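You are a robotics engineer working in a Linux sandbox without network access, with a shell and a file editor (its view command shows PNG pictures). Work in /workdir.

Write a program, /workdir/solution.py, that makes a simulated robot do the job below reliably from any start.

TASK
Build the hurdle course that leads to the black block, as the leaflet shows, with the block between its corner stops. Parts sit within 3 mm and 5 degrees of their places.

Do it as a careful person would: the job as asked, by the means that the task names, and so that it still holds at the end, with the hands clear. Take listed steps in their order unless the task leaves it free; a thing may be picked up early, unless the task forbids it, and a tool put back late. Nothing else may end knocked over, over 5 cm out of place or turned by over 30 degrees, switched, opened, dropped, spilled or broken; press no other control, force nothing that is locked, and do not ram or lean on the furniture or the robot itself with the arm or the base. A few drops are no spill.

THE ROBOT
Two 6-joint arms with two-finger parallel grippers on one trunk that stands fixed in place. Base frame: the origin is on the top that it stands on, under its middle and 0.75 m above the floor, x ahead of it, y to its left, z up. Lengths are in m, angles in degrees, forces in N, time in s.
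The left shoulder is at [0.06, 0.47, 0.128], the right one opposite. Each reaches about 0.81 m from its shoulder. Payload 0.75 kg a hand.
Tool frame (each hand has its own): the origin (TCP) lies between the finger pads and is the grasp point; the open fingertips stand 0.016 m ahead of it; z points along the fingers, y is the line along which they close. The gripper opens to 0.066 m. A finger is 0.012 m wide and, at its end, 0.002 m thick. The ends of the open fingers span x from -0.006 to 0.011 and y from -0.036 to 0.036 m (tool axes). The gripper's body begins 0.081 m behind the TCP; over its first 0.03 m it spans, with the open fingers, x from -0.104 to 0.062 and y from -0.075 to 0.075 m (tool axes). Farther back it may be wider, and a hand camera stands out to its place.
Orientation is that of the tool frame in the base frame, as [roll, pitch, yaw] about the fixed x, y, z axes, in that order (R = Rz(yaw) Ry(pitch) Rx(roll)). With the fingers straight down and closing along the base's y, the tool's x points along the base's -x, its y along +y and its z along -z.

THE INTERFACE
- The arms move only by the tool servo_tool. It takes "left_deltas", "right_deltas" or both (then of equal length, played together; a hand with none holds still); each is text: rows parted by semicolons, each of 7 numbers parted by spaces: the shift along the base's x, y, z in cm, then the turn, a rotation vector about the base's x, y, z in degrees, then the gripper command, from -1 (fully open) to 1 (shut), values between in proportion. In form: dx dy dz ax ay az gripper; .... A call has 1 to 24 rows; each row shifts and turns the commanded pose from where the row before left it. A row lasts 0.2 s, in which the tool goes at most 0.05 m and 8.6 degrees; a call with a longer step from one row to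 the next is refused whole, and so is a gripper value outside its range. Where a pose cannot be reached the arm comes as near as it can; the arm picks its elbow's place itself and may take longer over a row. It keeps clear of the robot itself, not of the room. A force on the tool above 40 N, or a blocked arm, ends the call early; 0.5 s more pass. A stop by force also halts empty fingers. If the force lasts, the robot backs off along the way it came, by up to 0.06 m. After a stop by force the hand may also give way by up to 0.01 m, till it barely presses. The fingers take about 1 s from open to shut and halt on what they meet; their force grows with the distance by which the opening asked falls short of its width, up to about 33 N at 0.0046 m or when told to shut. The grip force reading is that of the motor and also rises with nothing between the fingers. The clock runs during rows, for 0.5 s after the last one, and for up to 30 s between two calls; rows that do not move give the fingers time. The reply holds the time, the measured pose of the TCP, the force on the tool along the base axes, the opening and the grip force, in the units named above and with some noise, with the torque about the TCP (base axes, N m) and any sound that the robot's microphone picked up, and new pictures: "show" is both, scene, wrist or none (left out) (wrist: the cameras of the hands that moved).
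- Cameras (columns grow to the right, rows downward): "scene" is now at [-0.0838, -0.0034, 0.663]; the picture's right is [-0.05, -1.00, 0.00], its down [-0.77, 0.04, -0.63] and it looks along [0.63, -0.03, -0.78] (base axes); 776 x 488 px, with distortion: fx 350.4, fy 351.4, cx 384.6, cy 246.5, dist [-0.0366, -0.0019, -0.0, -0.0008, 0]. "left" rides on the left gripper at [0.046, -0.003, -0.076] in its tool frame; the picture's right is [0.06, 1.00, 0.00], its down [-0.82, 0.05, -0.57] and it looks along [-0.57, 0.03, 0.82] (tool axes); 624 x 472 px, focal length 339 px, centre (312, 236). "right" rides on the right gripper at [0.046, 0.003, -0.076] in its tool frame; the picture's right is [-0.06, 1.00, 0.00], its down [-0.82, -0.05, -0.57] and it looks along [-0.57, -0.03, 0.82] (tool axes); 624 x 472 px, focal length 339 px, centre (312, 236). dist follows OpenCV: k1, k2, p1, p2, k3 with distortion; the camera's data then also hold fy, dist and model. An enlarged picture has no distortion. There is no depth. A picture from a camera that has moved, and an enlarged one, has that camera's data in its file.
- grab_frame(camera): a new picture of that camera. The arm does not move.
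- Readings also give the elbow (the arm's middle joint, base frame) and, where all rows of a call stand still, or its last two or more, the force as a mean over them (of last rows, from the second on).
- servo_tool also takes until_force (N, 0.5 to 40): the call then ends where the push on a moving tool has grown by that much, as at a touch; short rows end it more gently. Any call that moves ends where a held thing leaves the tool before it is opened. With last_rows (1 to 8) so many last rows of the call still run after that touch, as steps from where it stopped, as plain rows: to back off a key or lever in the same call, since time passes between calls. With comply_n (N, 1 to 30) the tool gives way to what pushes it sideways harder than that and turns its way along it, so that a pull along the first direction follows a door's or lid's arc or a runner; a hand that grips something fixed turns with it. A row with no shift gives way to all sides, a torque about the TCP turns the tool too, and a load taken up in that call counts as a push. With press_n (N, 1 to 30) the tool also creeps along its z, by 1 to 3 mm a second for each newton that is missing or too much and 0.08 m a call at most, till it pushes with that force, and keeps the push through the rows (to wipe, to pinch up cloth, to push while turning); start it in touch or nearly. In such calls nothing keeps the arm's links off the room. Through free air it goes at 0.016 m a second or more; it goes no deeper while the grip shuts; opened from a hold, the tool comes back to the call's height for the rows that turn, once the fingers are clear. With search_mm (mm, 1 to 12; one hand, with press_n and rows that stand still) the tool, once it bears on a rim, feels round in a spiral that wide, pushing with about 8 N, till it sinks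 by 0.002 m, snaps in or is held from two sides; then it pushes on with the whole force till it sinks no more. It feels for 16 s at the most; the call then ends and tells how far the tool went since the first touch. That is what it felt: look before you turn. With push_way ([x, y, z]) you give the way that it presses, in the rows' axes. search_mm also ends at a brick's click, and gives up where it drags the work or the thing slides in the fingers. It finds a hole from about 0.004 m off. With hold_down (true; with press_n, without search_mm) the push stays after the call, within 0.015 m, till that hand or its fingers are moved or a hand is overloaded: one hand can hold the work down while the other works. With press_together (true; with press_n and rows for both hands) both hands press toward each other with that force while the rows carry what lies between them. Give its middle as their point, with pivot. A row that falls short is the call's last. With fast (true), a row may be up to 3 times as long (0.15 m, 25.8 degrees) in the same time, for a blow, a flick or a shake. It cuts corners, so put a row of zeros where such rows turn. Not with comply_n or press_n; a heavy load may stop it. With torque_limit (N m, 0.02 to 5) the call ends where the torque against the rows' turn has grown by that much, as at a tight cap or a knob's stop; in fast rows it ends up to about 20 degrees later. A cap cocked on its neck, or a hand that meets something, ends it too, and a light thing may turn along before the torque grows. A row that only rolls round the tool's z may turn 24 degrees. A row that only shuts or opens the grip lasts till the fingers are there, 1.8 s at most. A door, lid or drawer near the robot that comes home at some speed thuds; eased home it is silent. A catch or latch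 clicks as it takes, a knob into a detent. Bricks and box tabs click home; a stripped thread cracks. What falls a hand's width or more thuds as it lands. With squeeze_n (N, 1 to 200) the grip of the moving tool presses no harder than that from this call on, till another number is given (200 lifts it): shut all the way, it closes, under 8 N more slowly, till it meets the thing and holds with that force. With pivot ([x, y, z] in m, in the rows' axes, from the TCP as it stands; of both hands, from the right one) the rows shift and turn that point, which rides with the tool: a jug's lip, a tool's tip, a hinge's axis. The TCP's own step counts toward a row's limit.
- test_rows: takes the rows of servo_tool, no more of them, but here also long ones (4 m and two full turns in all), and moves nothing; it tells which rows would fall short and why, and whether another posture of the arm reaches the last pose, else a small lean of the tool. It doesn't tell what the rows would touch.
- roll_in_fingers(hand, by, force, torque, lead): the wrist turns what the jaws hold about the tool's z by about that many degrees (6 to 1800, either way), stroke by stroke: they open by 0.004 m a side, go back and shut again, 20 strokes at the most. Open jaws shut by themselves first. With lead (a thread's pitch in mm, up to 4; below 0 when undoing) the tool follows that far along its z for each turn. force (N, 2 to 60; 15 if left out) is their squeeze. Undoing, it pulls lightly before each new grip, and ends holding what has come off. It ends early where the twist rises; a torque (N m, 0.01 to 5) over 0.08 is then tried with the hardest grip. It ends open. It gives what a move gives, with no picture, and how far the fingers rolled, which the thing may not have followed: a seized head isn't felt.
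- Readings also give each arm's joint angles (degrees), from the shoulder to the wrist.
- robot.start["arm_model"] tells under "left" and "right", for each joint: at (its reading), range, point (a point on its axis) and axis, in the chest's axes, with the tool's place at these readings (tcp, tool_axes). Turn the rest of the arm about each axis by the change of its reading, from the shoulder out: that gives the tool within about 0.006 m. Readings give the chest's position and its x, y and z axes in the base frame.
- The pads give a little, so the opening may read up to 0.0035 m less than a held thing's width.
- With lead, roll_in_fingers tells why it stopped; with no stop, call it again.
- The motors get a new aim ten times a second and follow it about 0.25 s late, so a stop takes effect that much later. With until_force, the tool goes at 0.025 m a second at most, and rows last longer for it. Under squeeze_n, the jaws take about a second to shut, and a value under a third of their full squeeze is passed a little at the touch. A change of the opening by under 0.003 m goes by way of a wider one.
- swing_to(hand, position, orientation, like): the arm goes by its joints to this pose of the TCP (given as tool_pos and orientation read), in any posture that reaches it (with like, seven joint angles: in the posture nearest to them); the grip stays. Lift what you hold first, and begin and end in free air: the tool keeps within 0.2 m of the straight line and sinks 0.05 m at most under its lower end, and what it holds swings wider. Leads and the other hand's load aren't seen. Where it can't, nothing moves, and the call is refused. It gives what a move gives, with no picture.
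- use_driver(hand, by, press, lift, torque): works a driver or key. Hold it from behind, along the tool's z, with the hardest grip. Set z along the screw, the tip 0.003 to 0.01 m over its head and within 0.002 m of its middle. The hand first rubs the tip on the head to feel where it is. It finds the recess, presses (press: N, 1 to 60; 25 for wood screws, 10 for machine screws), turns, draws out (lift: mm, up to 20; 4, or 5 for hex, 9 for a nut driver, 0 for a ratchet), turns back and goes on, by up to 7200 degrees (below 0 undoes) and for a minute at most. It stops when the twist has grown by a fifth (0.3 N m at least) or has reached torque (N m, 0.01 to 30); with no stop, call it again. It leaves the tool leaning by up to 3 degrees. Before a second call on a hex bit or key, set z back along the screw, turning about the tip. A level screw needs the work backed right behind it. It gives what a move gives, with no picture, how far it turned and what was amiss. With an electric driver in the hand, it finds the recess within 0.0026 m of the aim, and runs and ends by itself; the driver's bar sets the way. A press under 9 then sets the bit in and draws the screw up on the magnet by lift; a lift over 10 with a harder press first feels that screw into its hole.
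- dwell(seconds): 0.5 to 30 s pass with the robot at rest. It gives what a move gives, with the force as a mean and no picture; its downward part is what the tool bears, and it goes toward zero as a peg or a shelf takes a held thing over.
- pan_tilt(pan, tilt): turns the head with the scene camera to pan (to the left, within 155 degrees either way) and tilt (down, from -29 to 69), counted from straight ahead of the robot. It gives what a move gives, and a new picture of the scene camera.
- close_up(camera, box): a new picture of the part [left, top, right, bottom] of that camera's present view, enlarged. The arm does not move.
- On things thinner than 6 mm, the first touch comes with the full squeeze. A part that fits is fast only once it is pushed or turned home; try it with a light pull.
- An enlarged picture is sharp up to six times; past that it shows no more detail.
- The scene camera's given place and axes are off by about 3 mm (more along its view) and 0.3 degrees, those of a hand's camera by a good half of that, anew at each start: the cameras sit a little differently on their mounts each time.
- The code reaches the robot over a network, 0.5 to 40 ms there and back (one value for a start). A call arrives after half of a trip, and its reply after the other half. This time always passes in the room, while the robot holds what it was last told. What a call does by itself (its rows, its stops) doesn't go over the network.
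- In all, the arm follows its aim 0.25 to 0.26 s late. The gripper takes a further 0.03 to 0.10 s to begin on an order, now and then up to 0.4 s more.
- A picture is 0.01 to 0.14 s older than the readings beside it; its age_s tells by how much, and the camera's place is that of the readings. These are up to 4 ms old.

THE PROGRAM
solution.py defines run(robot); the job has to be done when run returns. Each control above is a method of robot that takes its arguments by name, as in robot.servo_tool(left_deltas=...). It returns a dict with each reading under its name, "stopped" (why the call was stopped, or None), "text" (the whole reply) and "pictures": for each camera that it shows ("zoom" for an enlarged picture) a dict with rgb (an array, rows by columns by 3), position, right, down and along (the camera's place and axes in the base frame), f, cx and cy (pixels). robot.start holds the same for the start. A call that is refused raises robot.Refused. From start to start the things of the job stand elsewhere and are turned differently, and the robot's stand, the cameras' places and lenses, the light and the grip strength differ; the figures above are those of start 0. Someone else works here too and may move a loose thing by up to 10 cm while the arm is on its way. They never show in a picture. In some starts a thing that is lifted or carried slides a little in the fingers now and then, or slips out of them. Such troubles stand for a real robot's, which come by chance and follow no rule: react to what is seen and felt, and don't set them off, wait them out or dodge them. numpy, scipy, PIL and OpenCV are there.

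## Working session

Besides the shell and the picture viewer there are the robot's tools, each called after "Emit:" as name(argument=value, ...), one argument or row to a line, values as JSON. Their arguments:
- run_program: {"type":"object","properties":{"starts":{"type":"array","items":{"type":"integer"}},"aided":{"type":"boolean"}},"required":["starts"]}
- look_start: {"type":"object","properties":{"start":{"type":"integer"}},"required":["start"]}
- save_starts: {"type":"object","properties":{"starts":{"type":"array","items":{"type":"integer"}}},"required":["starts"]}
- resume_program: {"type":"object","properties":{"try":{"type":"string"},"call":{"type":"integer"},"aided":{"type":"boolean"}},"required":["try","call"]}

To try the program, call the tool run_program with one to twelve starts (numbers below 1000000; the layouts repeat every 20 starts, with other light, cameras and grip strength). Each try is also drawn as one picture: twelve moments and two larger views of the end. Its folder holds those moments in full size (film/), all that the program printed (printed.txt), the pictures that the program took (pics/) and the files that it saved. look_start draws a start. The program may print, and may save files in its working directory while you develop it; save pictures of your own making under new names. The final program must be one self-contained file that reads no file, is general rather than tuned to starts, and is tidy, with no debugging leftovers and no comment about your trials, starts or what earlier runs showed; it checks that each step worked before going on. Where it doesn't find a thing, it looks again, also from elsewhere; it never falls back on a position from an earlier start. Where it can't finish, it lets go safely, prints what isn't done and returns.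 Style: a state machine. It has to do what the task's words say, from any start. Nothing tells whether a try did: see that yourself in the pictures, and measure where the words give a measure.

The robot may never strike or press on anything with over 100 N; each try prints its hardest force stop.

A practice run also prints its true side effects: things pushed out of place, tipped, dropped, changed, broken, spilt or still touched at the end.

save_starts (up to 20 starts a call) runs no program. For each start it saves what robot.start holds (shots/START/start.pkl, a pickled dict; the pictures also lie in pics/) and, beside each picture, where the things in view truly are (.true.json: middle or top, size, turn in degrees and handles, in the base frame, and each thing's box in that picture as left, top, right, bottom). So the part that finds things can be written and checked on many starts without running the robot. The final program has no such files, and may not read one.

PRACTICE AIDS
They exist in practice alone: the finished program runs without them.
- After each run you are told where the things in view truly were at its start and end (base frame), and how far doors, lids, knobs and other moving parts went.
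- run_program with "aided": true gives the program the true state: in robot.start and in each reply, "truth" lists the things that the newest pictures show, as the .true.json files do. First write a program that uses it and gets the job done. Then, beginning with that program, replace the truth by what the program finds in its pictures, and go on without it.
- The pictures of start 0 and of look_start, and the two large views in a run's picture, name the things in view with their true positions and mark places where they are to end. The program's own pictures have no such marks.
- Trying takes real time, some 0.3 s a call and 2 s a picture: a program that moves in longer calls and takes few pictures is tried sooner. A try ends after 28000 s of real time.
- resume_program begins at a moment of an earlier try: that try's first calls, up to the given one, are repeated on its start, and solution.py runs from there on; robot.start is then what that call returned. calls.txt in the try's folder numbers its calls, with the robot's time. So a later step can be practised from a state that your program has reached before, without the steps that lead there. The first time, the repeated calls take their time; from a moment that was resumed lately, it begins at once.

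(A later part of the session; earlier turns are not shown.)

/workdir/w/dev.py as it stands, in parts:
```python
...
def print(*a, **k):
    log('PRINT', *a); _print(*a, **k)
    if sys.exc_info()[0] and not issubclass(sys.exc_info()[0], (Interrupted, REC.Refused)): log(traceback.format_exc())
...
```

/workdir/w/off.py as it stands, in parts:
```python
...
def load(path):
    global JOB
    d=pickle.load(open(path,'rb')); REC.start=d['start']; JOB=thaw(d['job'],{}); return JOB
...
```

```bash
cd /workdir && cat src/g_job.py
```

```text
# ---------------------------------------------------------------- the job

class State(Enum):
    SET_UP = auto()
    CALIBRATE = auto()
    SURVEY = auto()
    EXAMINE = auto()
    CHOOSE = auto()
    SEARCH = auto()
    INSPECT = auto()
    GRASP = auto()
    CARRY = auto()
    SEAT = auto()
    RELEASE = auto()
    VERIFY = auto()
    RECOVER = auto()
    FINISH = auto()
    DONE = auto()


SEAT_OFFSETS = np.array([(0, 0, 0)] * 3 + [(1, 0, 0), (0, 1, 0), (-1, 0, 0), (0, -1, 0),
                                           (1.4, 1.4, 0), (-1.4, 1.4, 0), (-1.4, -1.4, 0), (1.4, -1.4, 0)]) * MM
SEARCH_POINTS = [(x, y, 0) for y in (-0.15, 0.15, -0.45, 0.45) for x in (-0.12, 0.12)]
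TRIES_PER_STEP, TRIES_PER_GOAL, MOST_INTERRUPTIONS = 6, 5, 40


def parking_pose(side):
    way = 1 if side == 'left' else -1
    return pose((0.1, 0.72 * way, 0.28)) @ turn(2, (180 + 60 * way) * DEG) @ turn(0, np.pi)


def looking_pose(arm, point, distance, slant, heading, lean):
    """The tool pose whose camera sees a point at a distance, slant off the fingers' direction."""
    rotation = turn(2, heading) @ turn(1, np.pi - lean)
    ray = rotation[:3, :3] @ (-np.sin(slant), 0, np.cos(slant))
    return shifted(rotation, point - ray * distance - apply(rotation, arm.mount[:3, 3]))


class Job:
    """The state machine. Each state's method does its step, checks it and returns the next state."""

    def __init__(self, robot):
        self.robot, self.world = robot, World(robot)
        self.arms = [Arm(robot, side) for side in SHOULDERS]
        self.rng = np.random.default_rng(1)
        self.tries, self.failed_tools = Counter(), []
        self.move = self.held = self.place = self.release_opening = None
        self.state = State.SET_UP

    def run(self):
        while self.state is not State.DONE:
            self.state = self.step()
        if not self.world.goals:
            print('Not done: the whole course, as its plate was not found.')
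        for goal in self.world.goals:
            if not self.world.part_in(goal):
                print(f'Not done: {goal.name}.')

    def step(self):
        try:
            return getattr(self, self.state.name.lower())()
        except (Interrupted, self.robot.Refused, ValueError, IndexError, cv2.error) as trouble:
            print(f'{self.state.name.capitalize()} was interrupted: {trouble}')
            return State.DONE if self.tried('interruption') > MOST_INTERRUPTIONS + 5 else State.RECOVER

    # ---- helpers

    @property
    def arm(self):
        return self.move.arm

    @property
    def kind(self):
        return self.move.part.kind

    def tried(self, what):
        """Counts one more try of something and tells how many there have been."""
        self.tries[what] += 1
        return self.tries[what]

    def travel(self, arm, tool, load=np.zeros((0, 3))):
        """Takes an arm to a tool pose over everything that is known to stand on the table."""
        end = arm.solve(tool)
        if abs(end - arm.joints).max() > 2 * DEG:
            cloud = np.vstack([BODY_CLOUD, finger_cloud(arm.opening), load])
            legs = find_path(arm, end, cloud, self.world.relief())
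            if legs is None:
                raise Interrupted('no free way')
            arm.follow(legs, FAST)

    def park(self, but=None):
        for arm in self.arms:
            if arm is not but:
                if np.linalg.norm(arm.tool[:3, 3] - parking_pose(arm.side)[:3, 3]) > 0.04:
                    self.travel(arm, parking_pose(arm.side))
                if not arm.synced:
                    arm.swing(parking_pose(arm.side))

    def spread_fingers(self, arm, tool, least):
        """Opens the fingers, fully if there is room for that at a tool pose, so that they hide less."""
        roomy = self.world.relief().room(tool[None], finger_cloud(OPEN))[0] >= 3 * MM
        opening = OPEN if roomy else least
        if abs(arm.opening - opening) > 3 * MM:
            arm.set_opening(opening)

    def viewing_poses(self, arm, points, nearest, farthest):
        """Safe tool poses, spread over the arm's range, from which its camera sees one of the points."""
        uniform = self.rng.uniform
        tools = np.array([looking_pose(arm, self.rng.choice(points), uniform(nearest, farthest), uniform(18, 50) * DEG,
                                       uniform(-np.pi, np.pi), uniform(-25, 35) * DEG) for _ in range(1500)])
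        able = within_limits(arm.solve(tools)) & within_limits(arm.solve(shifted(tools, 0.03 * UP)))
        tools = tools[able & (tools[:, 2, 3] < 0.24)][:400]
        cloud, relief = np.vstack([BODY_CLOUD, finger_cloud(OPEN)]), self.world.relief()
        for shift in np.array([(0, 0, -45), (20, 20, -20), (20, -20, -20), (-20, 20, -20), (-20, -20, -20)]) * MM:
            tools = tools[relief.room(shifted(tools, shift), cloud) == Relief.MARGINS[-1]]
        return tools

    def hover_over(self, point, nearest, farthest):
        """Takes the arm that gets the nearest and steepest clear view of a point there; None if neither can."""
        found = []
        solids = [(solid, inverse(frame)) for solid, frame in self.world.solids()
                  if solid.depth(apply(inverse(frame), point)) < -12 * MM]
        for arm in self.arms:
            for tool in self.viewing_poses(arm, [point], nearest, farthest)[:60]:
                eye = apply(tool, arm.mount[:3, 3])
                if all(solid.pierced(apply(into, eye), apply(into, [point]), 5 * MM)[0] > 1 for solid, into in solids):
                    found.append((angle_between(eye - point, UP) + np.linalg.norm(eye - point) / nearest, arm, tool))
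        if not found:
            return None
        _, arm, tool = min(found, key=lambda entry: entry[0])
        self.park(but=arm)
        self.travel(arm, tool)
        self.spread_fingers(arm, tool, arm.opening)
        return arm

    def close_view(self, arm, part, spread=1.0):
        return arm.look(part.centre, part.kind.shape.size * spread + 12 * MM, self.world.solids(without=part))

    def learn(self, arm, least):
        """Measures the hand camera's pose on the plate and, if enough marks show, refines the arm's model."""
        view, doubt = arm.look(screens=self.world.solids()[1:]), arm.camera_doubt()
        if doubt[:3].max() > 0.4 * DEG or doubt[3:].max() > 2 * MM:
            view.frame = search_camera(view, self.world.plate, np.repeat([doubt[:3].max(), doubt[3:].max()], 3), self.rng)
        sighting = sight_plate([view], self.world.plate, doubt * 3)
        if sighting.match > 0.6 and sighting.count > least:
            arm.learn(sighting)

    # ---- getting ready

    def set_up(self):
        for arm in self.arms:
            arm.swing(parking_pose(arm.side))
        if not any(self.world.turn_head(pan, tilt) for pan, tilt in ((0, 52), (0, 62), (25, 50), (-25, 50), (0, 40))):
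            return State.DONE
        self.world.survey()
        return State.CALIBRATE

    def calibrate(self):
        """Shows the plate to each hand's camera from the poses that tell the most about its arm."""
        points = apply(self.world.plate, self.rng.uniform((-0.03, -0.1, PLATE_TOP), (0.03, 0.1, PLATE_TOP), (50, 3)))
        for arm in self.arms:
            self.park(but=arm)
            tools = self.viewing_poses(arm, points, 0.17, 0.42)
            while len(tools) and len(arm.sightings) < 9 and self.tried(('calibration', arm.side)) < 20:
                cameras, slopes = arm.camera_slopes(arm.solve(tools))
                distances = np.linalg.norm(cameras[:, :3, 3] - self.world.plate[:3, 3], axis=1)
                slopes = slopes / MODEL_NOISE[:, None] / np.maximum(1, distances / 0.25)[:, None, None] ** 2
                gain = np.linalg.slogdet(np.eye(6) + slopes @ arm.doubt @ np.swapaxes(slopes, 1, 2))[1]
                gain -= 0.3 * abs(arm.solve(tools) - arm.joints).max(1)
                if not arm.sightings:
                    gain = -abs(distances - 0.25) - abs(cameras[:, 2, 2] + 0.95)
                self.travel(arm, tools[gain.argmax()])
                tools = np.delete(tools, gain.argmax(), 0)
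                self.learn(arm, 60)
        self.tried('calibrated')
        if min(len(arm.sightings) for arm in self.arms) < 4:
            print('The hand cameras could not be calibrated on the plate.')
            return State.FINISH
        return State.SURVEY

    # ---- deciding

    def survey(self):
        self.park()
        self.world.survey()
        return State.EXAMINE

    def examine(self):
        """Looks down from a hand at the parts that have been seen from one side only."""
        parts = [part for part in self.world.parts if not part.examined]
        if not parts:
            return State.CHOOSE
        first = min(parts, key=lambda part: part.centre[1])
        arm = self.hover_over(first.centre, 0.22, 0.34)
        view = arm and arm.look(screens=self.world.fixtures)
        for part in parts if arm else []:
            ray = view.eye - part.centre
            plain = view.shows(apply(part.frame, part.kind.shape.cloud), border=30).mean() > 0.8
            if part is first or (plain and angle_between(ray, UP) < 40 * DEG and np.linalg.norm(ray) < 0.38):
                part.examined = self.world.remeasure(part, self.close_view(arm, part, 1.5))
        first.examined = True
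        return State.EXAMINE

    def aversion(self, arm, tools):
        """Extra cost for grasps like those that have failed."""
        costs = np.zeros(tools.shape[:-2])
        for failed in self.failed_tools:
            costs += 2.0 * ((np.linalg.norm(tools[..., :3, 3] - failed[:3, 3], axis=-1) < 12 * MM)
                            & turned_alike(tools, failed, 25 * DEG))
        return costs

    def choose(self):
        goals = self.world.open_goals()
        if not goals:
            return State.VERIFY
        allowed = TRIES_PER_STEP + TRIES_PER_GOAL * sum(goal.step == goals[0].step for goal in self.world.goals)
        if self.tried(('step', goals[0].step)) > allowed:
            return State.FINISH
        self.move = plan(self.world, self.arms, self.world.loose_parts([goals[0].kind]), goals, self.aversion)
        if self.move is None and self.tries['search']:
            self.move = plan_clearing(self.world, self.arms, goals, self.aversion)
        self.tries['look'] = self.tries['carry'] = self.tries['search'] = 0
        return State.INSPECT if self.move else State.SEARCH

    def search(self):
        """Looks from the hands: at the parts that seem impossible to take, and all over the table for missing ones."""
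        goal = self.world.open_goals()[0]
        kind = goal.kind
        self.tries.update(['search', ('step', goal.step)])
        for part in self.world.loose_parts([kind]):
            arm = self.hover_over(part.centre, 0.13, 0.26)
            if arm and not self.world.remeasure(part, self.close_view(arm, part)):
                self.world.parts.remove(part)
        for point in SEARCH_POINTS:
            if self.world.missing(kind):
                arm = self.hover_over(apply(self.world.plate, point + self.rng.uniform(-0.05, 0.05, 3) * (1, 1, 0)), 0.28, 0.4)
                if arm:
                    self.world.gather(arm.look(), arm.look)
        return State.EXAMINE

    # ---- taking a part

    def inspect(self):
        """Hovers over the part, measures it with the hand's camera and plans the grasp anew."""
        arm, part, here = self.arm, self.move.part, self.move.tool
        hover = backed(here, self.kind.grasps.backs[self.move.grasp])
        self.park(but=arm)
        self.spread_fingers(arm, hover, self.move.opening)
        self.travel(arm, hover)
        if not self.world.remeasure(part, self.close_view(arm, part)):
            print(f'The {self.kind.name} is not where it was.')
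            return self.forget(part)
        if part not in self.world.loose_parts():
            return State.CHOOSE

        def aversion(other, tools):
            return self.aversion(other, tools) + 1.0 * ~turned_alike(tools, here, 15 * DEG) + 2.0 * (other is not arm)

        move = cheapest_move(part, self.arms, self.move.places, self.world.relief(without=part), aversion)
        if move is None or move.cost > self.move.cost + 3 or self.tried('look') > 4:
            return State.CHOOSE
        self.move, step = move, difference(here, move.tool)
        close = move.arm is arm and np.linalg.norm(step[:3]) < 22 * DEG and np.linalg.norm(step[3:]) < 12 * MM
        return State.GRASP if close else State.INSPECT

    def forget(self, part):
        """Clears the view, so that a part whose pose is in doubt is looked for anew."""
        self.park()
        self.world.parts.remove(part)
        return State.SURVEY

    def grasp(self):
        arm, move, grasps = self.arm, self.move, self.kind.grasps
        width, back = grasps.widths[move.grasp], grasps.backs[move.grasp]
        arm.grip = float(np.clip(1 - 2 * move.opening / OPEN, -1, 1))
        for distance in (back - 8 * MM, back - 18 * MM):
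            arm.glide(backed(move.tool, distance))
        arm.settle(backed(move.tool, back - 18 * MM), (1.3 * MM, 2 * MM))
        arm.glide(move.tool, free=False)
        if np.linalg.norm(arm.tool[:3, 3] - move.tool[:3, 3]) < 4.5 * MM:
            arm.settle(move.tool, (1.2 * MM, 1.2 * MM))
            arm.set_opening(0)
        if not width - 5 * MM < arm.opening < width + 2.5 * MM:
            print(f'The fingers did not get hold of the {self.kind.name}.')
            self.failed_tools.append(move.tool)
            arm.set_opening(move.opening)
            arm.glide(backed(arm.tool, back), free=False)
            return self.forget(move.part)
        self.held = self.squared_up(inverse(arm.tool) @ move.part.frame)
        self.world.parts.remove(move.part)
        arm.glide(shifted(arm.tool, LIFT * UP), GENTLE, free=False)
        return State.CARRY

    def squared_up(self, held):
        """A part's pose in the tool frame after the fingers have centred it and lined it up with their pads."""
        planned = inverse(self.move.tool) @ self.move.part.frame
        pivot = inverse(planned)[:3, 3]
        return nudged(planned, difference(planned, held, pivot) * (0, 1, 0, 1, 0, 1), pivot)

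    def holds(self):
        return self.held is not None and self.arm.opening > 5 * MM

    def measure_held(self):
        """Updates where the part sits in the hand, from the hand's camera and the head's."""
        if not self.holds():
            raise Interrupted(f'the {self.kind.name} slipped out')
        arm, shape = self.arm, self.kind.shape
        centre = apply(arm.tool @ self.held, shape.centre)
        views = near, far = arm.look(centre, shape.size + 7 * MM), self.world.look_at(centre, shape.size * 1.2)
        into = inverse(arm.tool)
        fingers = hand_solids(np.eye(4), arm.opening + 3.7 * MM)
        around = [(solid, into @ frame) for solid, frame in self.world.solids()]
        near.frame, near.screens, near.slack = arm.mount, fingers[:2] + around, 0.1 * MM
        far.frame, far.screens, far.slack = into @ far.frame, fingers + around + arm.link_solids(into), 1.0 * MM
        fit = fit_held(self.kind, self.held, views)
        if fit.match > 0.45:
            self.held = fit.frame

    # ---- putting it down

    def carry(self):
        """Picks the best place for the part as it is held and takes it there."""
        arm, kind, part = self.arm, self.kind, self.move.part
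        self.measure_held()
        relief, tool = self.world.relief(), inverse(self.held)
        grasp = Grasps(backed(tool[None], 2 * MM), kind.grasps.widths[[self.move.grasp]],
                       np.array([grasp_back(kind.shape, tool) - 2 * MM]), np.zeros(1))

        def best_of(places):
            costs = place_costs(arm, kind, grasp, places, relief)[:, 0]
            return places[costs.argmin()] if np.isfinite(costs).any() else None

        place = best_of(self.move.places) if self.tried('carry') <= 2 else None
        if place is None:
            place = best_of(waystations(self.world, relief, part, self.arms)) or Place(part.frame, 0.0, None, part.frame)
        frames = place.frame @ np.array(kind.symmetries)
        costs, openings = rate(arm, grasp, frames, relief)
        twin = costs[0].argmin()
        self.place = Place(frames[twin], 0.0, place.goal, place.settled)
        self.release_opening = max(openings[0, twin], grasp.widths[0] + 7 * MM)
        self.travel(arm, shifted(self.place.frame @ tool, LIFT * UP), apply(self.held, kind.shape.cloud))
        return State.SEAT

    def aim(self):
        """The tool pose, as the arm's model counts, that puts the part in its place."""
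        arm = self.arm
        self.measure_held()
        target = self.place.frame @ inverse(self.held)
        if self.place.goal:
            view = arm.look(screens=self.world.solids()[1:] + Part(self.kind, arm.tool @ self.held).solids)
            sighting = sight_plate([view], self.world.plate, np.repeat([0.15 * DEG, 0.8 * MM], 3), (6, 4, 2, 2))
            if sighting.match > 0.5 and sighting.count > 8:
                target = view.frame @ inverse(sighting.frame) @ target
        return target

    def push_home(self, target):
        """Lowers the part in one steady way, as the joints follow best then; tells whether it went all the way in."""
        arm, sinks = self.arm, self.kind.sinks
        foot = apply(self.held, (0, 0, -PEG_LENGTH if PEG in self.kind.shape.solids else 0))
        for clearance in (12 * MM, 7 * MM, 3 * MM):
            arm.glide(shifted(target, (sinks + clearance) * UP))
        arm.settle(shifted(target, (sinks + 3 * MM) * UP), (0.8 * MM, 2 * MM), foot)
        arm.glide(shifted(target, -1.5 * MM * UP), GENTLE, free=False)
        for push in (3 * MM, 5 * MM):
            miss = difference(target, arm.tool, foot)[3:]
            if 1.5 * MM < miss[2] < sinks - 4 * MM:
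                arm.glide(shifted(target, (miss[0], miss[1], -push)), GENTLE, free=False)
        return difference(target, arm.tool, foot)[5] < 3 * MM

    def seat(self):
        """Sets the part down on a free spot, or into its goal, feeling round that if it doesn't go in."""
        arm = self.arm
        if not self.place.goal:
            target = self.aim()
            for clearance in (12 * MM, 4 * MM):
                arm.glide(shifted(target, clearance * UP))
            arm.glide(target, GENTLE, free=False)
            return State.RELEASE
        planned = self.held
        for offset in SEAT_OFFSETS:
            target = self.aim()
            slid = difference(planned, self.held, self.kind.shape.centre)
            if np.linalg.norm(slid[:3]) > 12 * DEG or np.linalg.norm(slid[3:]) > 6 * MM:
                return State.CARRY
            if self.push_home(shifted(target, offset)):
                return State.RELEASE
            arm.glide(shifted(arm.tool, 12 * MM * UP), GENTLE, free=False)
            arm.glide(shifted(self.place.frame @ inverse(self.held), (self.kind.sinks + 17 * MM) * UP))
        print(f'The {self.place.goal.name} did not go in.')
        self.tries['carry'] += 2
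        return State.CARRY

    def release(self):
        arm, kind, place = self.arm, self.kind, self.place
        back = grasp_back(kind.shape, inverse(self.held))
        part, self.held = Part(kind, place.frame if place.goal else place.settled), None
        self.world.parts.append(part)
        arm.set_opening(self.release_opening)
        arm.glide(backed(arm.tool, back), free=False)
        self.spread_fingers(arm, arm.tool, arm.opening)
        if place.goal:
            self.learn(arm, 15)
            self.check(arm, part, place.goal)
        elif not self.world.remeasure(part, self.close_view(arm, part)):
            return self.forget(part)
        return State.SURVEY

    def check(self, arm, part, goal):
        """Looks from a hand whether a part sits in its goal, and notes it if not."""
        fit = fit_alike(part.kind, part.frame, [self.close_view(arm, part)], SEATED_DOUBT)
        if fit.counts.sum() > 20 and (fit.match < 0.5 or not sits_in(goal, fit.frame)):
            print(f'The {goal.name} does not sit right.')
            part.frame = fit.frame
            if fit.match < 0.5:
                self.forget(part)

    # ---- ending

    def verify(self):
        """Takes a close look at each part of the course, and a second one from a hand where it seems off."""
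        if self.tried('verification') > 3:
            return State.FINISH
        self.park()
        doubtful = []
        for goal in self.world.goals:
            part = self.world.part_in(goal)
            view = self.world.look_at(part.centre, part.kind.shape.size * 1.2, self.world.solids(without=part))
            fit = fit_alike(part.kind, part.frame, [view], SEATED_DOUBT * (0.4, 0.4, 0.4, 1, 1, 0.2))
            if fit.counts.sum() > 20 and (fit.match < 0.5 or not sits_in(goal, fit.frame)):
                doubtful.append((part, goal))
        for part, goal in doubtful:
            arm = self.hover_over(part.centre, 0.13, 0.26)
            if arm:
                self.learn(arm, 15)
                self.check(arm, part, goal)
        return State.SURVEY if self.world.open_goals() else State.FINISH

    def recover(self):
        """After an interruption: gets the hands clear and goes on with the part that is held, if any."""
        for arm in self.arms:
            if arm.command is None:
                arm.regain()
        if not self.holds():
            self.held = None
        for arm in self.arms:
            carrying = self.held is not None and arm is self.arm
            if not carrying and arm.grip == 1:
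                arm.set_opening(arm.opening + 14 * MM)
            if arm.tool[2, 3] < 0.2:
                arm.back_off(25 * MM * (UP if carrying else -arm.tool[:3, 2]))
        if self.held is not None and (self.tries['carry'] > 5 or self.tries['interruption'] > MOST_INTERRUPTIONS):
            return self.put_down()
        if self.tries['interruption'] > MOST_INTERRUPTIONS:
            return State.FINISH
        if self.held is not None:
            return State.CARRY
        return State.SURVEY if self.tries['calibrated'] else State.CALIBRATE if self.world.floors else State.SET_UP

    def put_down(self):
        """Lowers the part that is held onto whatever lies under it."""
        arm, frame = self.arm, self.arm.tool @ self.held
        points = np.vstack([apply(frame, self.kind.shape.cloud), apply(arm.tool, finger_cloud(arm.opening)),
                            apply(arm.tool, BODY_CLOUD)])
        drop = (points[:, 2] - self.world.relief().heights_under(points)).min() - MM
        frame = shifted(frame, -drop * UP)
        self.place, self.release_opening = Place(frame, 0.0, None, frame), arm.opening + 10 * MM
        arm.glide(frame @ inverse(self.held), free=False)
        return State.RELEASE

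    def finish(self):
        self.park()
        return State.DONE


def run(robot):
    Job(robot).run()
```

```bash
cd /workdir && cat w/dev.py && cat w/build.py w/ed.py w/sum.py w/off.py w/t2.py && ls w runs
```

```text
# ======== development harness (not part of the final program)
import pickle, time, os, sys, traceback, json
np.set_printoptions(precision=2, suppress=True, linewidth=200)
CFG = json.load(open('/workdir/w/cfg.json'))
LOGF = None
def log(*w):
    LOGF.write('[%4d %4.0f] ' % (REC.n, time.time() - T0) + ' '.join('%.2f' % x if isinstance(x, (float, np.floating)) else str(x) for x in w) + '\n'); LOGF.flush()
def fmt(d): return 'rot%s mm%s' % (np.round(d[:3] / DEG, 1), np.round(d[3:] / MM, 1))
class Rec:
    def __init__(s, robot):
        s.robot, s.Refused, s.start, s.n, s.truth, s.calls = robot, robot.Refused, robot.start, 0, [], []
    def __getattr__(s, name):
        f = getattr(s.robot, name)
        def call(**k):
            r = f(**k); s.n += 1
            if r.get('truth'): s.truth = r['truth']
            s.calls.append((s.n, name, k, {a: b for a, b in r.items() if a != 'pictures'}))
            if r.get('stopped'): log('STOPPED', r['stopped'])
            if 'sound' in r.get('text', '').lower(): log('SOUND', [l for l in r['text'].split('\n') if 'sound' in l.lower()])
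            return r
        return call
SHARED = {'racks': RACKS, 'body': HAND_BODY, 'peg': [PEG]}
CLASSES = (Job, World, Arm, Part, Move, Place, Goal, View, Solid, Grasps, Fit)
def freeze(o, memo):
    if o is REC: return ('@robot',)
    if isinstance(o, Kind): return ('@kind', o.name)
    if isinstance(o, State): return ('@state', o.name)
    if isinstance(o, Solid):
        for n, L in SHARED.items():
            for i, x in enumerate(L):
                if x is o: return ('@solid', n, i)
    if isinstance(o, CLASSES):
        if id(o) not in memo:
            memo[id(o)] = d = {'@cls': type(o).__name__}
            for k, v in o.__dict__.items():
                if isinstance(o, View) and k in ('maps', 'grey'): v = {}
                if isinstance(o, View) and k == 'grey': continue
                if isinstance(o, View) and k == 'rgb': v = cv2.imencode('.jpg', (v * 128).clip(0, 255).astype('u1'), [cv2.IMWRITE_JPEG_QUALITY, 97, cv2.IMWRITE_JPEG_SAMPLING_FACTOR, cv2.IMWRITE_JPEG_SAMPLING_FACTOR_444])[1]
                d[k] = freeze(v, memo)
        return memo[id(o)]
    if isinstance(o, Counter): return o
    if isinstance(o, (list, tuple, set)): return type(o)(freeze(x, memo) for x in o)
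    if isinstance(o, dict): return {k: freeze(v, memo) for k, v in o.items()}
    return o
def thaw(o, memo):
    if isinstance(o, tuple) and o and isinstance(o[0], str) and o[0].startswith('@'):
        return REC if o[0] == '@robot' else next(k for k in KINDS if k.name == o[1]) if o[0] == '@kind' else State[o[1]] if o[0] == '@state' else SHARED[o[1]][o[2]]
    if isinstance(o, dict) and '@cls' in o:
        if id(o) not in memo:
            memo[id(o)] = x = object.__new__(globals()[o['@cls']])
            for k, v in o.items():
                if k != '@cls': x.__dict__[k] = thaw(v, memo)
            if o['@cls'] == 'View': x.rgb = (x.rgb if x.rgb.ndim == 3 else cv2.imdecode(x.rgb, 1)).astype('f4') / 128
        return memo[id(o)]
    if isinstance(o, Counter): return o
    if isinstance(o, (list, tuple, set)): return type(o)(thaw(x, memo) for x in o)
    if isinstance(o, dict): return {k: thaw(v, memo) for k, v in o.items()}
    return o
def draw_fit(name, shape, frame, views):
    ims = []
    for v in views:
        im = (np.sqrt(v.rgb[:, :, ::-1].clip(0)) * 220).clip(0, 255).astype('u1').copy()
        pts, _ = shape.outline(apply(inverse(frame), v.eye), max(1.0 * MM, shape.size / 40)); P = apply(frame, pts); ok = v.shows(P)
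        for u, k in zip(v.project(P).clip(-9e3, 9e3), ok): cv2.circle(im, (int(u[0] * 16), int(u[1] * 16)), 18, (0, 255, 0) if k else (255, 0, 255), -1, cv2.LINE_AA, 4)
        ims.append(cv2.resize(im, None, fx=400 / im.shape[0], fy=400 / im.shape[0], interpolation=cv2.INTER_AREA)[:400])
    cv2.imwrite('dbg/%04d_%s.jpg' % (REC.n, name), np.hstack(ims))
def truth_gap(kind, frame, job):
    T = [t for t in REC.truth if 'centre' in t and t['name'].split()[-1] == kind.name.split()[-1]]
    if not T: return ''
    off = np.r_[job.world.plate[:2, 3] - (np.round((job.world.plate[:2, 3] - [.03, 0]) / .05) * .05 + [.03, 0]), 0]
    c = apply(frame, kind.shape.centre) - off; t = min(T, key=lambda t: np.linalg.norm(c - t['centre']))
    return 'truth e=%s tilt %.0f/%s yaw %.1f/%s' % (np.round((c - t['centre']) / MM, 1), angle_between(frame[:3, 2], UP) / DEG, t['tilt'], np.arctan2(frame[1, 0], frame[0, 0]) / DEG, t['yaw'])
_fit_part = fit_part
LASTFIT = {}
def fit_part(shape, guess, views, *a, **k):
    f = _fit_part(shape, guess, views, *a, **k); LASTFIT['views'] = views; LASTFIT['fit'] = f
    return f
def wrap(cls, name):
    def deco(g):
        old = getattr(cls, name)
        setattr(cls, name, lambda self, *a, **k: g(self, old, *a, **k))
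    return deco
@wrap(Job, 'push_home')
def _(s, old, target):
    k = len(MOVES); n = REC.n; ok = old(s, target); foot = apply(s.held, (0, 0, -PEG_LENGTH if PEG in s.kind.shape.solids else 0))
    log('  push', ok, ' '.join(('' if m[5] else '*') + str((difference(target, m[8], foot)[3:] / MM).round(1)).replace('  ', ' ') for m in MOVES[k:])); return ok
@wrap(Job, 'check')
def _(s, old, arm, part, goal):
    before = part.frame; old(s, arm, part, goal); f = LASTFIT['alike']
    log('  check', goal.name, f.match, f.hits, fmt(difference(before, f.frame, part.kind.shape.centre)))
    draw_fit('chk', part.kind.shape, f.frame, LASTFIT['views'])
@wrap(Arm, 'learn')
def _(s, old, sighting):
    d = difference(s.tool @ s.mount, sighting.frame); old(s, sighting)
    log('  learn', s.side, sighting.count, sighting.match, 'before', fmt(d), 'after', fmt(difference(s.tool @ s.mount, sighting.frame)))
@wrap(Arm, 'follow')
def _(s, old, legs, stride, free=True):
    try: old(s, legs, stride, free)
    finally:
        r = REC.calls[-1][3]; end = np.atleast_2d(legs[-1])[-1]
        MOVES.append((REC.n, s.side, s.reading.copy(), s.way.copy(), None if s.command is None else joints_of(inverse(s.shoulder) @ s.command), free, stride, end - s.joints, s.tool))
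        if CFG.get('moves'): log('    move', s.side[0], 'str%.0f' % (stride / MM), 'miss', fmt(difference(s.tools_at(end), s.tool)), 'F', np.array(r.get(s.side + '_wrist_force')), 'w', s.opening / MM)
MOVES = []
@wrap(World, 'remeasure')
def _(s, old, part, view):
    before = part.frame; LASTFIT['again'] = A = []; ok = old(s, part, view); f = next((x[1] for x in A if x[1].frame is part.frame), A[0][1])
    log('  remeasure', part.kind.name, ok, f.matches, f.hits, 'merits', np.sort([x[0] for x in A])[::-1][:3], fmt(difference(before, part.frame, part.kind.shape.centre)), truth_gap(part.kind, part.frame, JOB))
    draw_fit('pre', part.kind.shape, part.frame, [view] + ([part.view] if part.view else [])); return ok
@wrap(Job, 'measure_held')
def _(s, old, *a):
    before = s.held; old(s, *a); f = LASTFIT['held']
    log('  held', f.matches, f.hits, fmt(difference(before, s.held, s.kind.shape.centre)), 'w', s.arm.opening / MM, truth_gap(s.kind, s.arm.tool @ s.held, s))
    draw_fit('held', s.kind.shape, s.held, LASTFIT['views'])
_fit_again, _fit_alike = fit_again, fit_alike
def fit_again(*a):
    r = _fit_again(*a); LASTFIT.setdefault('again', []).append(r); return r
def fit_alike(kind, guess, views, sigma):
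    f = LASTFIT['alike'] = _fit_alike(kind, guess, views, sigma)
    if JOB.state is State.VERIFY: log('  verify', kind.shape.colour, f.match, f.counts, fmt(difference(guess, f.frame, kind.shape.centre)))
    return f
_fit_held = fit_held
def fit_held(*a):
    LASTFIT['held'] = _fit_held(*a); return LASTFIT['held']
_sight_plate = sight_plate
def sight_plate(views, plate, *a, **k):
    g = _sight_plate(views, plate, *a, **k)
    if JOB.state is not State.CALIBRATE or g.match < 0.7: log('  sight', g.count, g.match, fmt(difference(views[0].frame, g.frame)))
    return g
_print = print
def print(*a, **k):
    log('PRINT', *a); _print(*a, **k)
    if sys.exc_info()[0] and not issubclass(sys.exc_info()[0], (Interrupted, REC.Refused)): log(traceback.format_exc())
def run(robot):
    global REC, LOGF, T0, JOB
    os.makedirs('dbg', exist_ok=True); os.makedirs('st', exist_ok=True); LOGF = open('log.txt', 'w'); T0 = time.time(); REC = Rec(robot)
    if CFG.get('resume'):
        d = pickle.load(open(CFG['resume'], 'rb')); REC.start = d['start']; REC.n = d['n']; JOB = thaw(d['job'], {})
    else: JOB = Job(REC)
    steps = 0
    try:
        while JOB.state is not State.DONE:
            st = JOB.state
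            if st in (State.CHOOSE, State.CARRY, State.SEAT) and CFG.get('save', 1):
                pickle.dump(dict(job=freeze(JOB, {}), start=REC.start, n=REC.n), open('st/%04d_%s.pkl' % (REC.n, st.name), 'wb'))
            if st is State.CHOOSE:
                done = sum(bool(JOB.world.part_in(g)) for g in JOB.world.goals); log('== done', done, 'known', len(JOB.world.parts))
                if done >= CFG.get('until', 99): break
            if 'hook' in globals() and hook(JOB): break
            JOB.state = JOB.step()
            m = JOB.move; note = ''
            if st in (State.CHOOSE, State.INSPECT) and m: note = '%s %s cost %.1f w%.0f open %.0f lean %.0f at %s' % (m.part.kind.name, m.arm.side, m.cost, m.part.kind.grasps.widths[m.grasp] / MM, m.opening / MM, angle_between(m.tool[:3, 2], -UP) / DEG, np.round(m.tool[:3, 3] / MM))
            if st is State.CARRY and JOB.place: note = '%s lean %.0f' % (JOB.place.goal.name if JOB.place.goal else 'spot %s' % np.round(JOB.place.frame[:3, 3] / MM), angle_between(JOB.arm.tool[:3, 2], -UP) / DEG)
            log(st.name, '->', JOB.state.name, note)
            if st is State.SET_UP:
                pickle.dump(dict(job=freeze(JOB, {}), start=REC.start, n=REC.n), open('st/%04d_%s.pkl' % (REC.n, JOB.state.name), 'wb'))
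                if CFG.get('setup_only'): break
            if time.time() - T0 > CFG.get('seconds', 3000): break
        for g in JOB.world.goals:
            if not JOB.world.part_in(g) and JOB.state is State.DONE: print('Not done:', g.name)
    except Exception:
        log(traceback.format_exc()); raise
    finally:
        pickle.dump(dict(moves=MOVES, calls=REC.calls), open('calls.pkl', 'wb'))
import sys,glob
src=[open(f).read().strip('\n') for f in sorted(glob.glob('/workdir/src/*.py'))]
text='\n\n\n'.join(src)+'\n'
open('/workdir/w/core.py','w').write(text)
if len(sys.argv)>1 and sys.argv[1]=='final': open('/workdir/solution.py','w').write(text)
elif len(sys.argv)>1: open('/workdir/solution.py','w').write(text+'\n\n'+open(f'/workdir/w/{sys.argv[1]}.py').read())
print(len(text.splitlines()),'lines')
def edit(p,pairs):
    p='/workdir/'+p; s=open(p).read()
    for a,b in pairs:
        assert s.count(a)>=1,(p,a)
        s=s.replace(a,b)
    open(p,'w').write(s)
def between(p,a,b,new):
    p='/workdir/'+p; s=open(p).read(); i=s.index(a); j=s.index(b,i) if b else len(s)
    open(p,'w').write(s[:i]+new+s[j:])
import sys,re,glob
for d in sys.argv[1:]:
  for d in sorted(glob.glob(f'/workdir/runs/{d}*')):
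    L=open(d+'/log.txt').read().split('\n'); print('##',d.split('/')[-1]); line=''
    for l in L:
        b=l[12:].strip(); n=l[1:5].strip()
        if b.startswith('CHOOSE -> INSPECT'): print(line) if line else 0; m=re.match(r'CHOOSE -> INSPECT (.*) (left|right) cost (\S+) (w\d+) open \d+ lean (\d+)',b); line=f'{n} {m[1]} {m[2][0]} c{m[3]} {m[4]} l{m[5]}:'
        elif b.startswith('INSPECT -> INSPECT'): line+=' re'
        elif b.startswith('INSPECT -> CHOOSE'): line+=' rechoose'
        elif b.startswith('CARRY -> SEAT'): line+=' ->'+b[13:]
        elif b.startswith('push'): line+=' P' if 'True' in b else ' x'
        elif b.startswith('check'): line+=' chk'+re.sub(r'\s+',' ',b[b.index('.')-2:])
        elif b.startswith('held') or (b.startswith('remeasure')):
            v=[float(x) for x in re.search(r'\[([^\]]*)\]',b)[1].split()]
            if v[0]<.6: line+=f' ({b.split()[0]}@{n} {v})'
        elif b.startswith(('PRINT','STOPPED','SOUND','Traceback')) or 'SEARCH' in b or 'RECOVER' in b or b.startswith('VERIFY'): line+=f' !!{n} '+b[:110]
        elif b.startswith('verify'):
            v=float(b.split()[2]); e=[float(x) for x in re.findall(r'-?\d+\.\d*',b[b.index('rot'):])]
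            if v<.7 or max(map(abs,e[:3]))>3 or max(map(abs,e[3:]))>1.5: line+='\n   '+re.sub(r'\s+',' ',b)
    print(line, L[-2][:12])
import sys,os,glob,json,pickle,types
sys.path.insert(0,'/workdir/w')
_s=open('/workdir/w/core.py').read()+open('/workdir/w/dev.py').read()
exec(compile(_s,'/workdir/solution.py','exec'))
class _R:
    class Refused(Exception): pass
    n=0; truth=[]; calls=[]
REC=_R(); LOGF=sys.stdout; T0=time.time(); print=_print
def load(path):
    global JOB
    d=pickle.load(open(path,'rb')); REC.start=d['start']; JOB=thaw(d['job'],{}); return JOB
def pic(path):
    p=json.load(open(path[:-4]+'.json')); p['rgb']=cv2.imread(path)[:,:,::-1].copy(); return p
def hand_view(arm,path):
    p=pic(path); arm.reading=joints_of(inverse(arm.shoulder)@told_pose(p)@inverse(arm.told_mount))
    return View(p,arm.tool@arm.mount,arm.white,hand_solids(arm.tool,OPEN)[:2])
def pic_files(d):
    calls=pickle.load(open(d+'/calls.pkl','rb'))['calls']; F=sorted(glob.glob(d+'/pics/*.png'),key=lambda f:int(f.split('/')[-1].split('_')[0]))[3:]
    return dict(zip([c[0] for c in calls if c[1] in('close_up','grab_frame','pan_tilt')],F))
from off import *
import off,re
off.log=lambda *a:None
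def checks(d):
    d='/workdir/runs/'+d; calls=pickle.load(open(d+'/calls.pkl','rb'))['calls']; sts=sorted(glob.glob(d+'/st/*CHOOSE.pkl')); PF=pic_files(d)
    for l in open(d+'/log.txt'):
        m=re.match(r'\[ *(\d+).*\]   check (.*) \d\.\d\d \[',l)
        if m:
            n=int(m[1]); st=[s for s in sts if int(s.split('/')[-1][:4])>n]
            if not st: continue
            J=load(st[0]); g=next(g for g in J.world.goals if g.name==m[2]); arm=next(a for a in J.arms if a.side==calls[n-1][2]['camera']); p=J.world.part_in(g)
            if p is None: continue
            v=hand_view(arm,PF[n]); v.screens+=J.world.solids(p); yield J,g,p,v
if __name__=='__main__':
  oe=off.outline_evidence; ims=[]
  for d in ('013_start54','013_start60'):
    for J,g,p,v in checks(d):
        out=''
        for dl in (0,-.1,-.2):
            def ev(*a):
                r=oe(*a)
                return r and (r[0],r[1]-r[2]*(dl*MM*r[3])[:,None],*r[2:])
            off.outline_evidence=ev
            f=off._fit_part(p.kind.shape,p.frame,[v],SEATED_DOUBT); out+=' | %.2f %s'%(f.match,(difference(p.frame,f.frame,p.kind.shape.centre)[3:]/MM).round(1))
        off.outline_evidence=oe
        if 'post' in g.name: out+=' twin %.2f'%off._fit_part(p.kind.shape,p.frame@turn(2,90*DEG),[v],SEATED_DOUBT).match
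        print(g.name.ljust(24),out)
runs:
006_start10
006_start18
006_start6
006_start9
007_start22
007_start24
007_start29
007_start30
007_start34
007_start37
007_start38
007_start39
012_start40
012_start41
012_start43
012_start45
012_start46
012_start47
012_start48
012_start51
012_start52
012_start53
012_start55
012_start56
013_start54
013_start60
014_start66
014_start69
014_start70
014_start78

w:
__pycache__
a.png
b.png
blk.py
build.py
cal.pkl
cal2.pkl
calls.py
cfg.json
collect.py
core.py
dev.py
ed.py
fake.py
free_left.png
free_right.png
jd.py
jd2.py
jd3.py
kin0.py
l1
l2
lay.py
lst.py
med_left.png
med_right.png
mv.py
o0.png
o1.png
off.py
sheet.py
sheet0.png
sheet12.png
sheet16.png
sheet4.png
sheet8.png
sum.py
t1.py
t10.py
t11.py
t12.py
t13.py
t2.py
t3.py
t4.py
t5.py
t6.py
t7.py
t8.py
t9.py
tile.py
tp.py
tp2.py
ts.py
util.py
v1.py
v2.py
v3.py
v4.py
v5.py
v6.py
vis0.py
world22.pkl
world24.pkl
world29.pkl
world30.pkl
world34.pkl
world37.pkl
world38.pkl
world39.pkl
```

```bash
cd /workdir && grep -n -E "verify|check|PRINT|VERIFY" runs/014_start66/log.txt | tail -50 | cut -c1-170; grep -n -E "SET_UP|Set_up" runs/014_start66/log.txt | cut -c1-250
```

```text
169:[ 341  645]   check far blue post 1.00 [79] rot[-0.6 -0.2  3.9] mm[-0.   0.2  0.4]
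189:[ 381  708]   check near yellow post 1.00 [70] rot[-0.  -0.1  0.1] mm[ 0.1  0.3 -0.6]
206:[ 412  756]   check far yellow post 1.00 [85] rot[-0.2 -0.1  0.3] mm[-0.2  0.3 -0. ]
223:[ 443  807]   check near green post 1.00 [95] rot[-0.7 -0.2  0.2] mm[ 0.5  0.1 -0.3]
240:[ 471  856]   check far green post 1.00 [94] rot[-0.6 -0.2  0.1] mm[ 0.4  0.5 -0.1]
257:[ 501  906]   check start cone 1.00 [72] rot[-0.2  1.4 -1.1] mm[ 0.3  0.1 -0.3]
274:[ 534  963]   check bar on the green posts 0.97 [64] rot[-0.  -0.   0.1] mm[ 0.9 -0.1 -0.2]
291:[ 562 1008]   check bar on the yellow posts 0.97 [64] rot[ 0.  0. -0.] mm[-0.1  0.2 -0.2]
308:[ 590 1050]   check bar on the blue posts 0.97 [64] rot[-0.  -0.6 -0.1] mm[-0.1 -0.  -0.5]
313:[ 596 1058] CHOOSE -> VERIFY bar right cost 0.1 w12 open 28 lean 0 at [ 284. -282.   32.]
314:[ 597 1060]   verify orange 1.00 [69] rot[-0.  -0.3  0.3] mm[-0.5 -0.1  0.1]
315:[ 598 1060]   verify orange 0.00 [0] rot[0. 0. 0.] mm[0. 0. 0.]
316:[ 599 1061]   verify orange 1.00 [58] rot[-0.  -0.3  0.2] mm[0.5 0.2 0. ]
317:[ 600 1062]   verify orange 0.93 [76] rot[ 0.4 -0.1 -0.3] mm[ 0.   0.3 -0.1]
318:[ 601 1063]   verify black 0.72 [104] rot[ 1.2  1.5 -0.5] mm[ 0.2  1.2 -0.1]
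319:[ 602 1064]   verify blue 0.57 [49] rot[-0.1  0.4 93.5] mm[ 0.1 -0.3  0.1]
320:[ 603 1065]   verify blue 0.95 [59] rot[-0.  -0.3  0.1] mm[-0.5  0.4  0. ]
321:[ 604 1066]   verify yellow 1.00 [74] rot[-0.  -0.5  0.3] mm[-1.   0.3  0.2]
322:[ 605 1067]   verify yellow 1.00 [78] rot[ 0.  -0.6  0.6] mm[-0.8  0.3  0.2]
323:[ 606 1069]   verify green 0.93 [76] rot[ 0.8 -0.9  0.3] mm[-0.1  0.4  0.1]
324:[ 607 1070]   verify green 1.00 [72] rot[-0.1 -0.6 -0.2] mm[ 0.1 -0.1 -0. ]
325:[ 608 1071]   verify purple 1.00 [66] rot[-0.4  0.8 -0.3] mm[-0.3 -0.1  0. ]
326:[ 609 1072]   verify red 0.96 [101] rot[-0.  -0.1  0. ] mm[-0.3 -0.1  0.2]
327:[ 610 1073]   verify red 0.95 [95] rot[-0.  -0.2 -0. ] mm[-1.1  0.3  0.2]
328:[ 611 1074]   verify red 0.96 [100] rot[-0.  -0.4 -0.2] mm[-1.4  0.3  0.3]
331:[ 615 1081]   verify blue 0.94 [52] rot[-0.1 -0.1 93.3] mm[-0.3  0.3 -1.1]
332:[ 615 1081] PRINT The far blue post does not sit right.
333:[ 615 1081]   check far blue post 0.94 [49] rot[-0.1 -0.1 93.3] mm[-0.3  0.3 -1.1]
334:[ 615 1081] VERIFY -> SURVEY 
364:[ 680 1219]   check far blue post 1.00 [62] rot[ 0.1 -0.2  0.2] mm[-0.5  0.   0.6]
394:[ 738 1374]   check bar on the blue posts 0.97 [64] rot[-0.  -0.4 -0.2] mm[-0.2 -0.2 -0.7]
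399:[ 744 1384] CHOOSE -> VERIFY bar right cost 1.0 w12 open 28 lean 0 at [  89. -197.   17.]
400:[ 745 1386]   verify orange 1.00 [69] rot[-0.1 -0.3  0.2] mm[-0.4 -0.1  0. ]
401:[ 746 1387]   verify orange 0.00 [0] rot[0. 0. 0.] mm[0. 0. 0.]
402:[ 747 1387]   verify orange 1.00 [58] rot[ 0.1 -0.5  0.3] mm[0.5 0.2 0. ]
403:[ 748 1389]   verify orange 0.95 [76] rot[ 0.5 -0.  -0.3] mm[-0.1  0.3 -0.1]
404:[ 749 1390]   verify black 0.71 [104] rot[ 1.   1.5 -0.5] mm[ 0.1  1.2 -0.1]
405:[ 750 1391]   verify blue 0.75 [56] rot[ 0.2  0.4 -3.3] mm[-0.1 -0.6  0.1]
406:[ 751 1392]   verify blue 0.93 [59] rot[-0.  -0.4 -0. ] mm[-0.3  0.4 -0. ]
407:[ 752 1393]   verify yellow 1.00 [74] rot[-0.  -0.6  0.3] mm[-0.9  0.3  0.2]
408:[ 753 1394]   verify yellow 1.00 [78] rot[ 0.1 -0.6  0.5] mm[-0.7  0.3  0.2]
409:[ 754 1395]   verify green 0.93 [72] rot[ 0.3 -1.2 91.1] mm[-0.1  0.6  0.1]
410:[ 755 1396]   verify green 1.00 [72] rot[-0.1 -0.6 -0.1] mm[ 0.1 -0.1  0. ]
411:[ 756 1397]   verify purple 1.00 [67] rot[-0.3  0.8  3.8] mm[-0.3 -0.1  0. ]
412:[ 757 1398]   verify red 0.96 [101] rot[-0.  -0.1  0. ] mm[-0.4 -0.1  0.3]
413:[ 758 1399]   verify red 0.93 [95] rot[-0.  -0.2 -0. ] mm[-1.1  0.3  0.2]
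414:[ 759 1400]   verify red 0.96 [100] rot[-0.  -0.1 -0.3] mm[-1.8  0.2  0.3]
417:[ 763 1411]   verify green 1.00 [53] rot[ 0.  -0.1  0.6] mm[ 0.4  0.  -1. ]
418:[ 763 1411]   check far green post 1.00 [53] rot[ 0.  -0.1  0.6] mm[ 0.4  0.  -1. ]
419:[ 763 1411] VERIFY -> FINISH 
1:[   1    3] PRINT Set_up was interrupted: it found no way there; nothing moved
2:[   1    3] SET_UP -> RECOVER 
3:[   1    3] RECOVER -> SET_UP 
5:[  31   71] SET_UP -> CALIBRATE 
```

```bash
cd /workdir && python - <<'E'
import pickle
c=pickle.load(open('runs/014_start66/calls.pkl','rb'))['calls']
for x in c[:8]:
    print(x[0],x[1],x[2] if x[1]!='servo_tool' else '', x[3].get('right_tool_pos'), x[3].get('right_joint angles'), x[3].get('t'))
E
head -12 runs/014_start66/calls.txt | cut -c1-200; head -8 runs/014_start66/log.txt | cut -c1-300
```

```text
1 swing_to {'hand': 'left', 'position': [0.1, 0.72, 0.28], 'like': [-80.90972307917767, -19.274260276455045, 0.0, 99.90125878719901, -6.643311105038036e-15, 99.37300148925603, -20.909723079177702], 'orientation': [179.99999999999997, 0.0, -120.00000000000004]} [0.3259, -0.138, 0.2165] [51.3, 13.5, 0.0, 74.6, 0.1, 92.6, 51.1] 3.5
2 swing_to {'hand': 'left', 'position': [0.1, 0.72, 0.28], 'like': [-80.90972307917767, -19.274260276455045, 0.0, 99.90125878719901, -6.643311105038036e-15, 99.37300148925603, -20.909723079177702], 'orientation': [179.99999999999997, 0.0, -120.00000000000004]} [0.3259, -0.138, 0.2165] [51.3, 13.5, 0.0, 74.6, 0.1, 92.6, 51.1] 4.3
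3 swing_to {'hand': 'right', 'position': [0.1, -0.72, 0.28], 'like': [-80.90972307917768, -19.274260276455045, 0.0, 99.90125878719901, 6.643311105038037e-15, 99.37300148925604, -20.90972307917767], 'orientation': [-179.99999999999997, 0.0, 119.99999999999999]} [0.1016, -0.7245, 0.2738] [-80.5, -17.6, 0.0, 99.6, -0.3, 99.4, -20.8] 7.6
4 pan_tilt {'pan': 0, 'tilt': 52} [0.1016, -0.7229, 0.2737] [-80.6, -18.0, 0.0, 100.0, -0.2, 99.4, -20.8] 8.7
5 grab_frame {'camera': 'scene'} None None None
6 close_up {'camera': 'scene', 'box': [0, 163, 365, 393]} None None None
7 close_up {'camera': 'scene', 'box': [405, 164, 771, 393]} None None None
8 close_up {'camera': 'scene', 'box': [202, 164, 567, 393]} None None None
1 3.5 s swing_to
2 4.3 s swing_to
3 7.6 s swing_to
4 8.7 s pan_tilt
5 8.8 s grab_frame
6 8.9 s close_up
7 9.0 s close_up
8 9.0 s close_up
9 9.9 s close_up
10 9.9 s close_up
11 10.0 s grab_frame
12 10.1 s close_up
[   1    3] PRINT Set_up was interrupted: it found no way there; nothing moved
[   1    3] SET_UP -> RECOVER 
[   1    3] RECOVER -> SET_UP 
[  10   17]   sight 328 0.81 rot[-0.5 -0.5  0.2] mm[-5.6  4.5 -2.4]
[  31   71] SET_UP -> CALIBRATE 
[  34   80]   learn left 196 0.85 before rot[-0.5 -1.9 -3. ] mm[-11.4   3.3  -3.1] after rot[-0. -0. -0.] mm[-0.1  0.1  0. ]
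[  36   85]   learn left 114 0.72 before rot[ 0.1 -0.7  0.3] mm[ 1.1 -3.4  0.3] after rot[ 0.  -0.1  0. ] mm[-0.2 -0.1 -0.2]
[  38   89]   learn left 156 0.81 before rot[ 0.3  0.7 -0.4] mm[1.5 1.  0.4] after rot[-0.   0.1 -0.1] mm[0.2 0.2 0.1]
```

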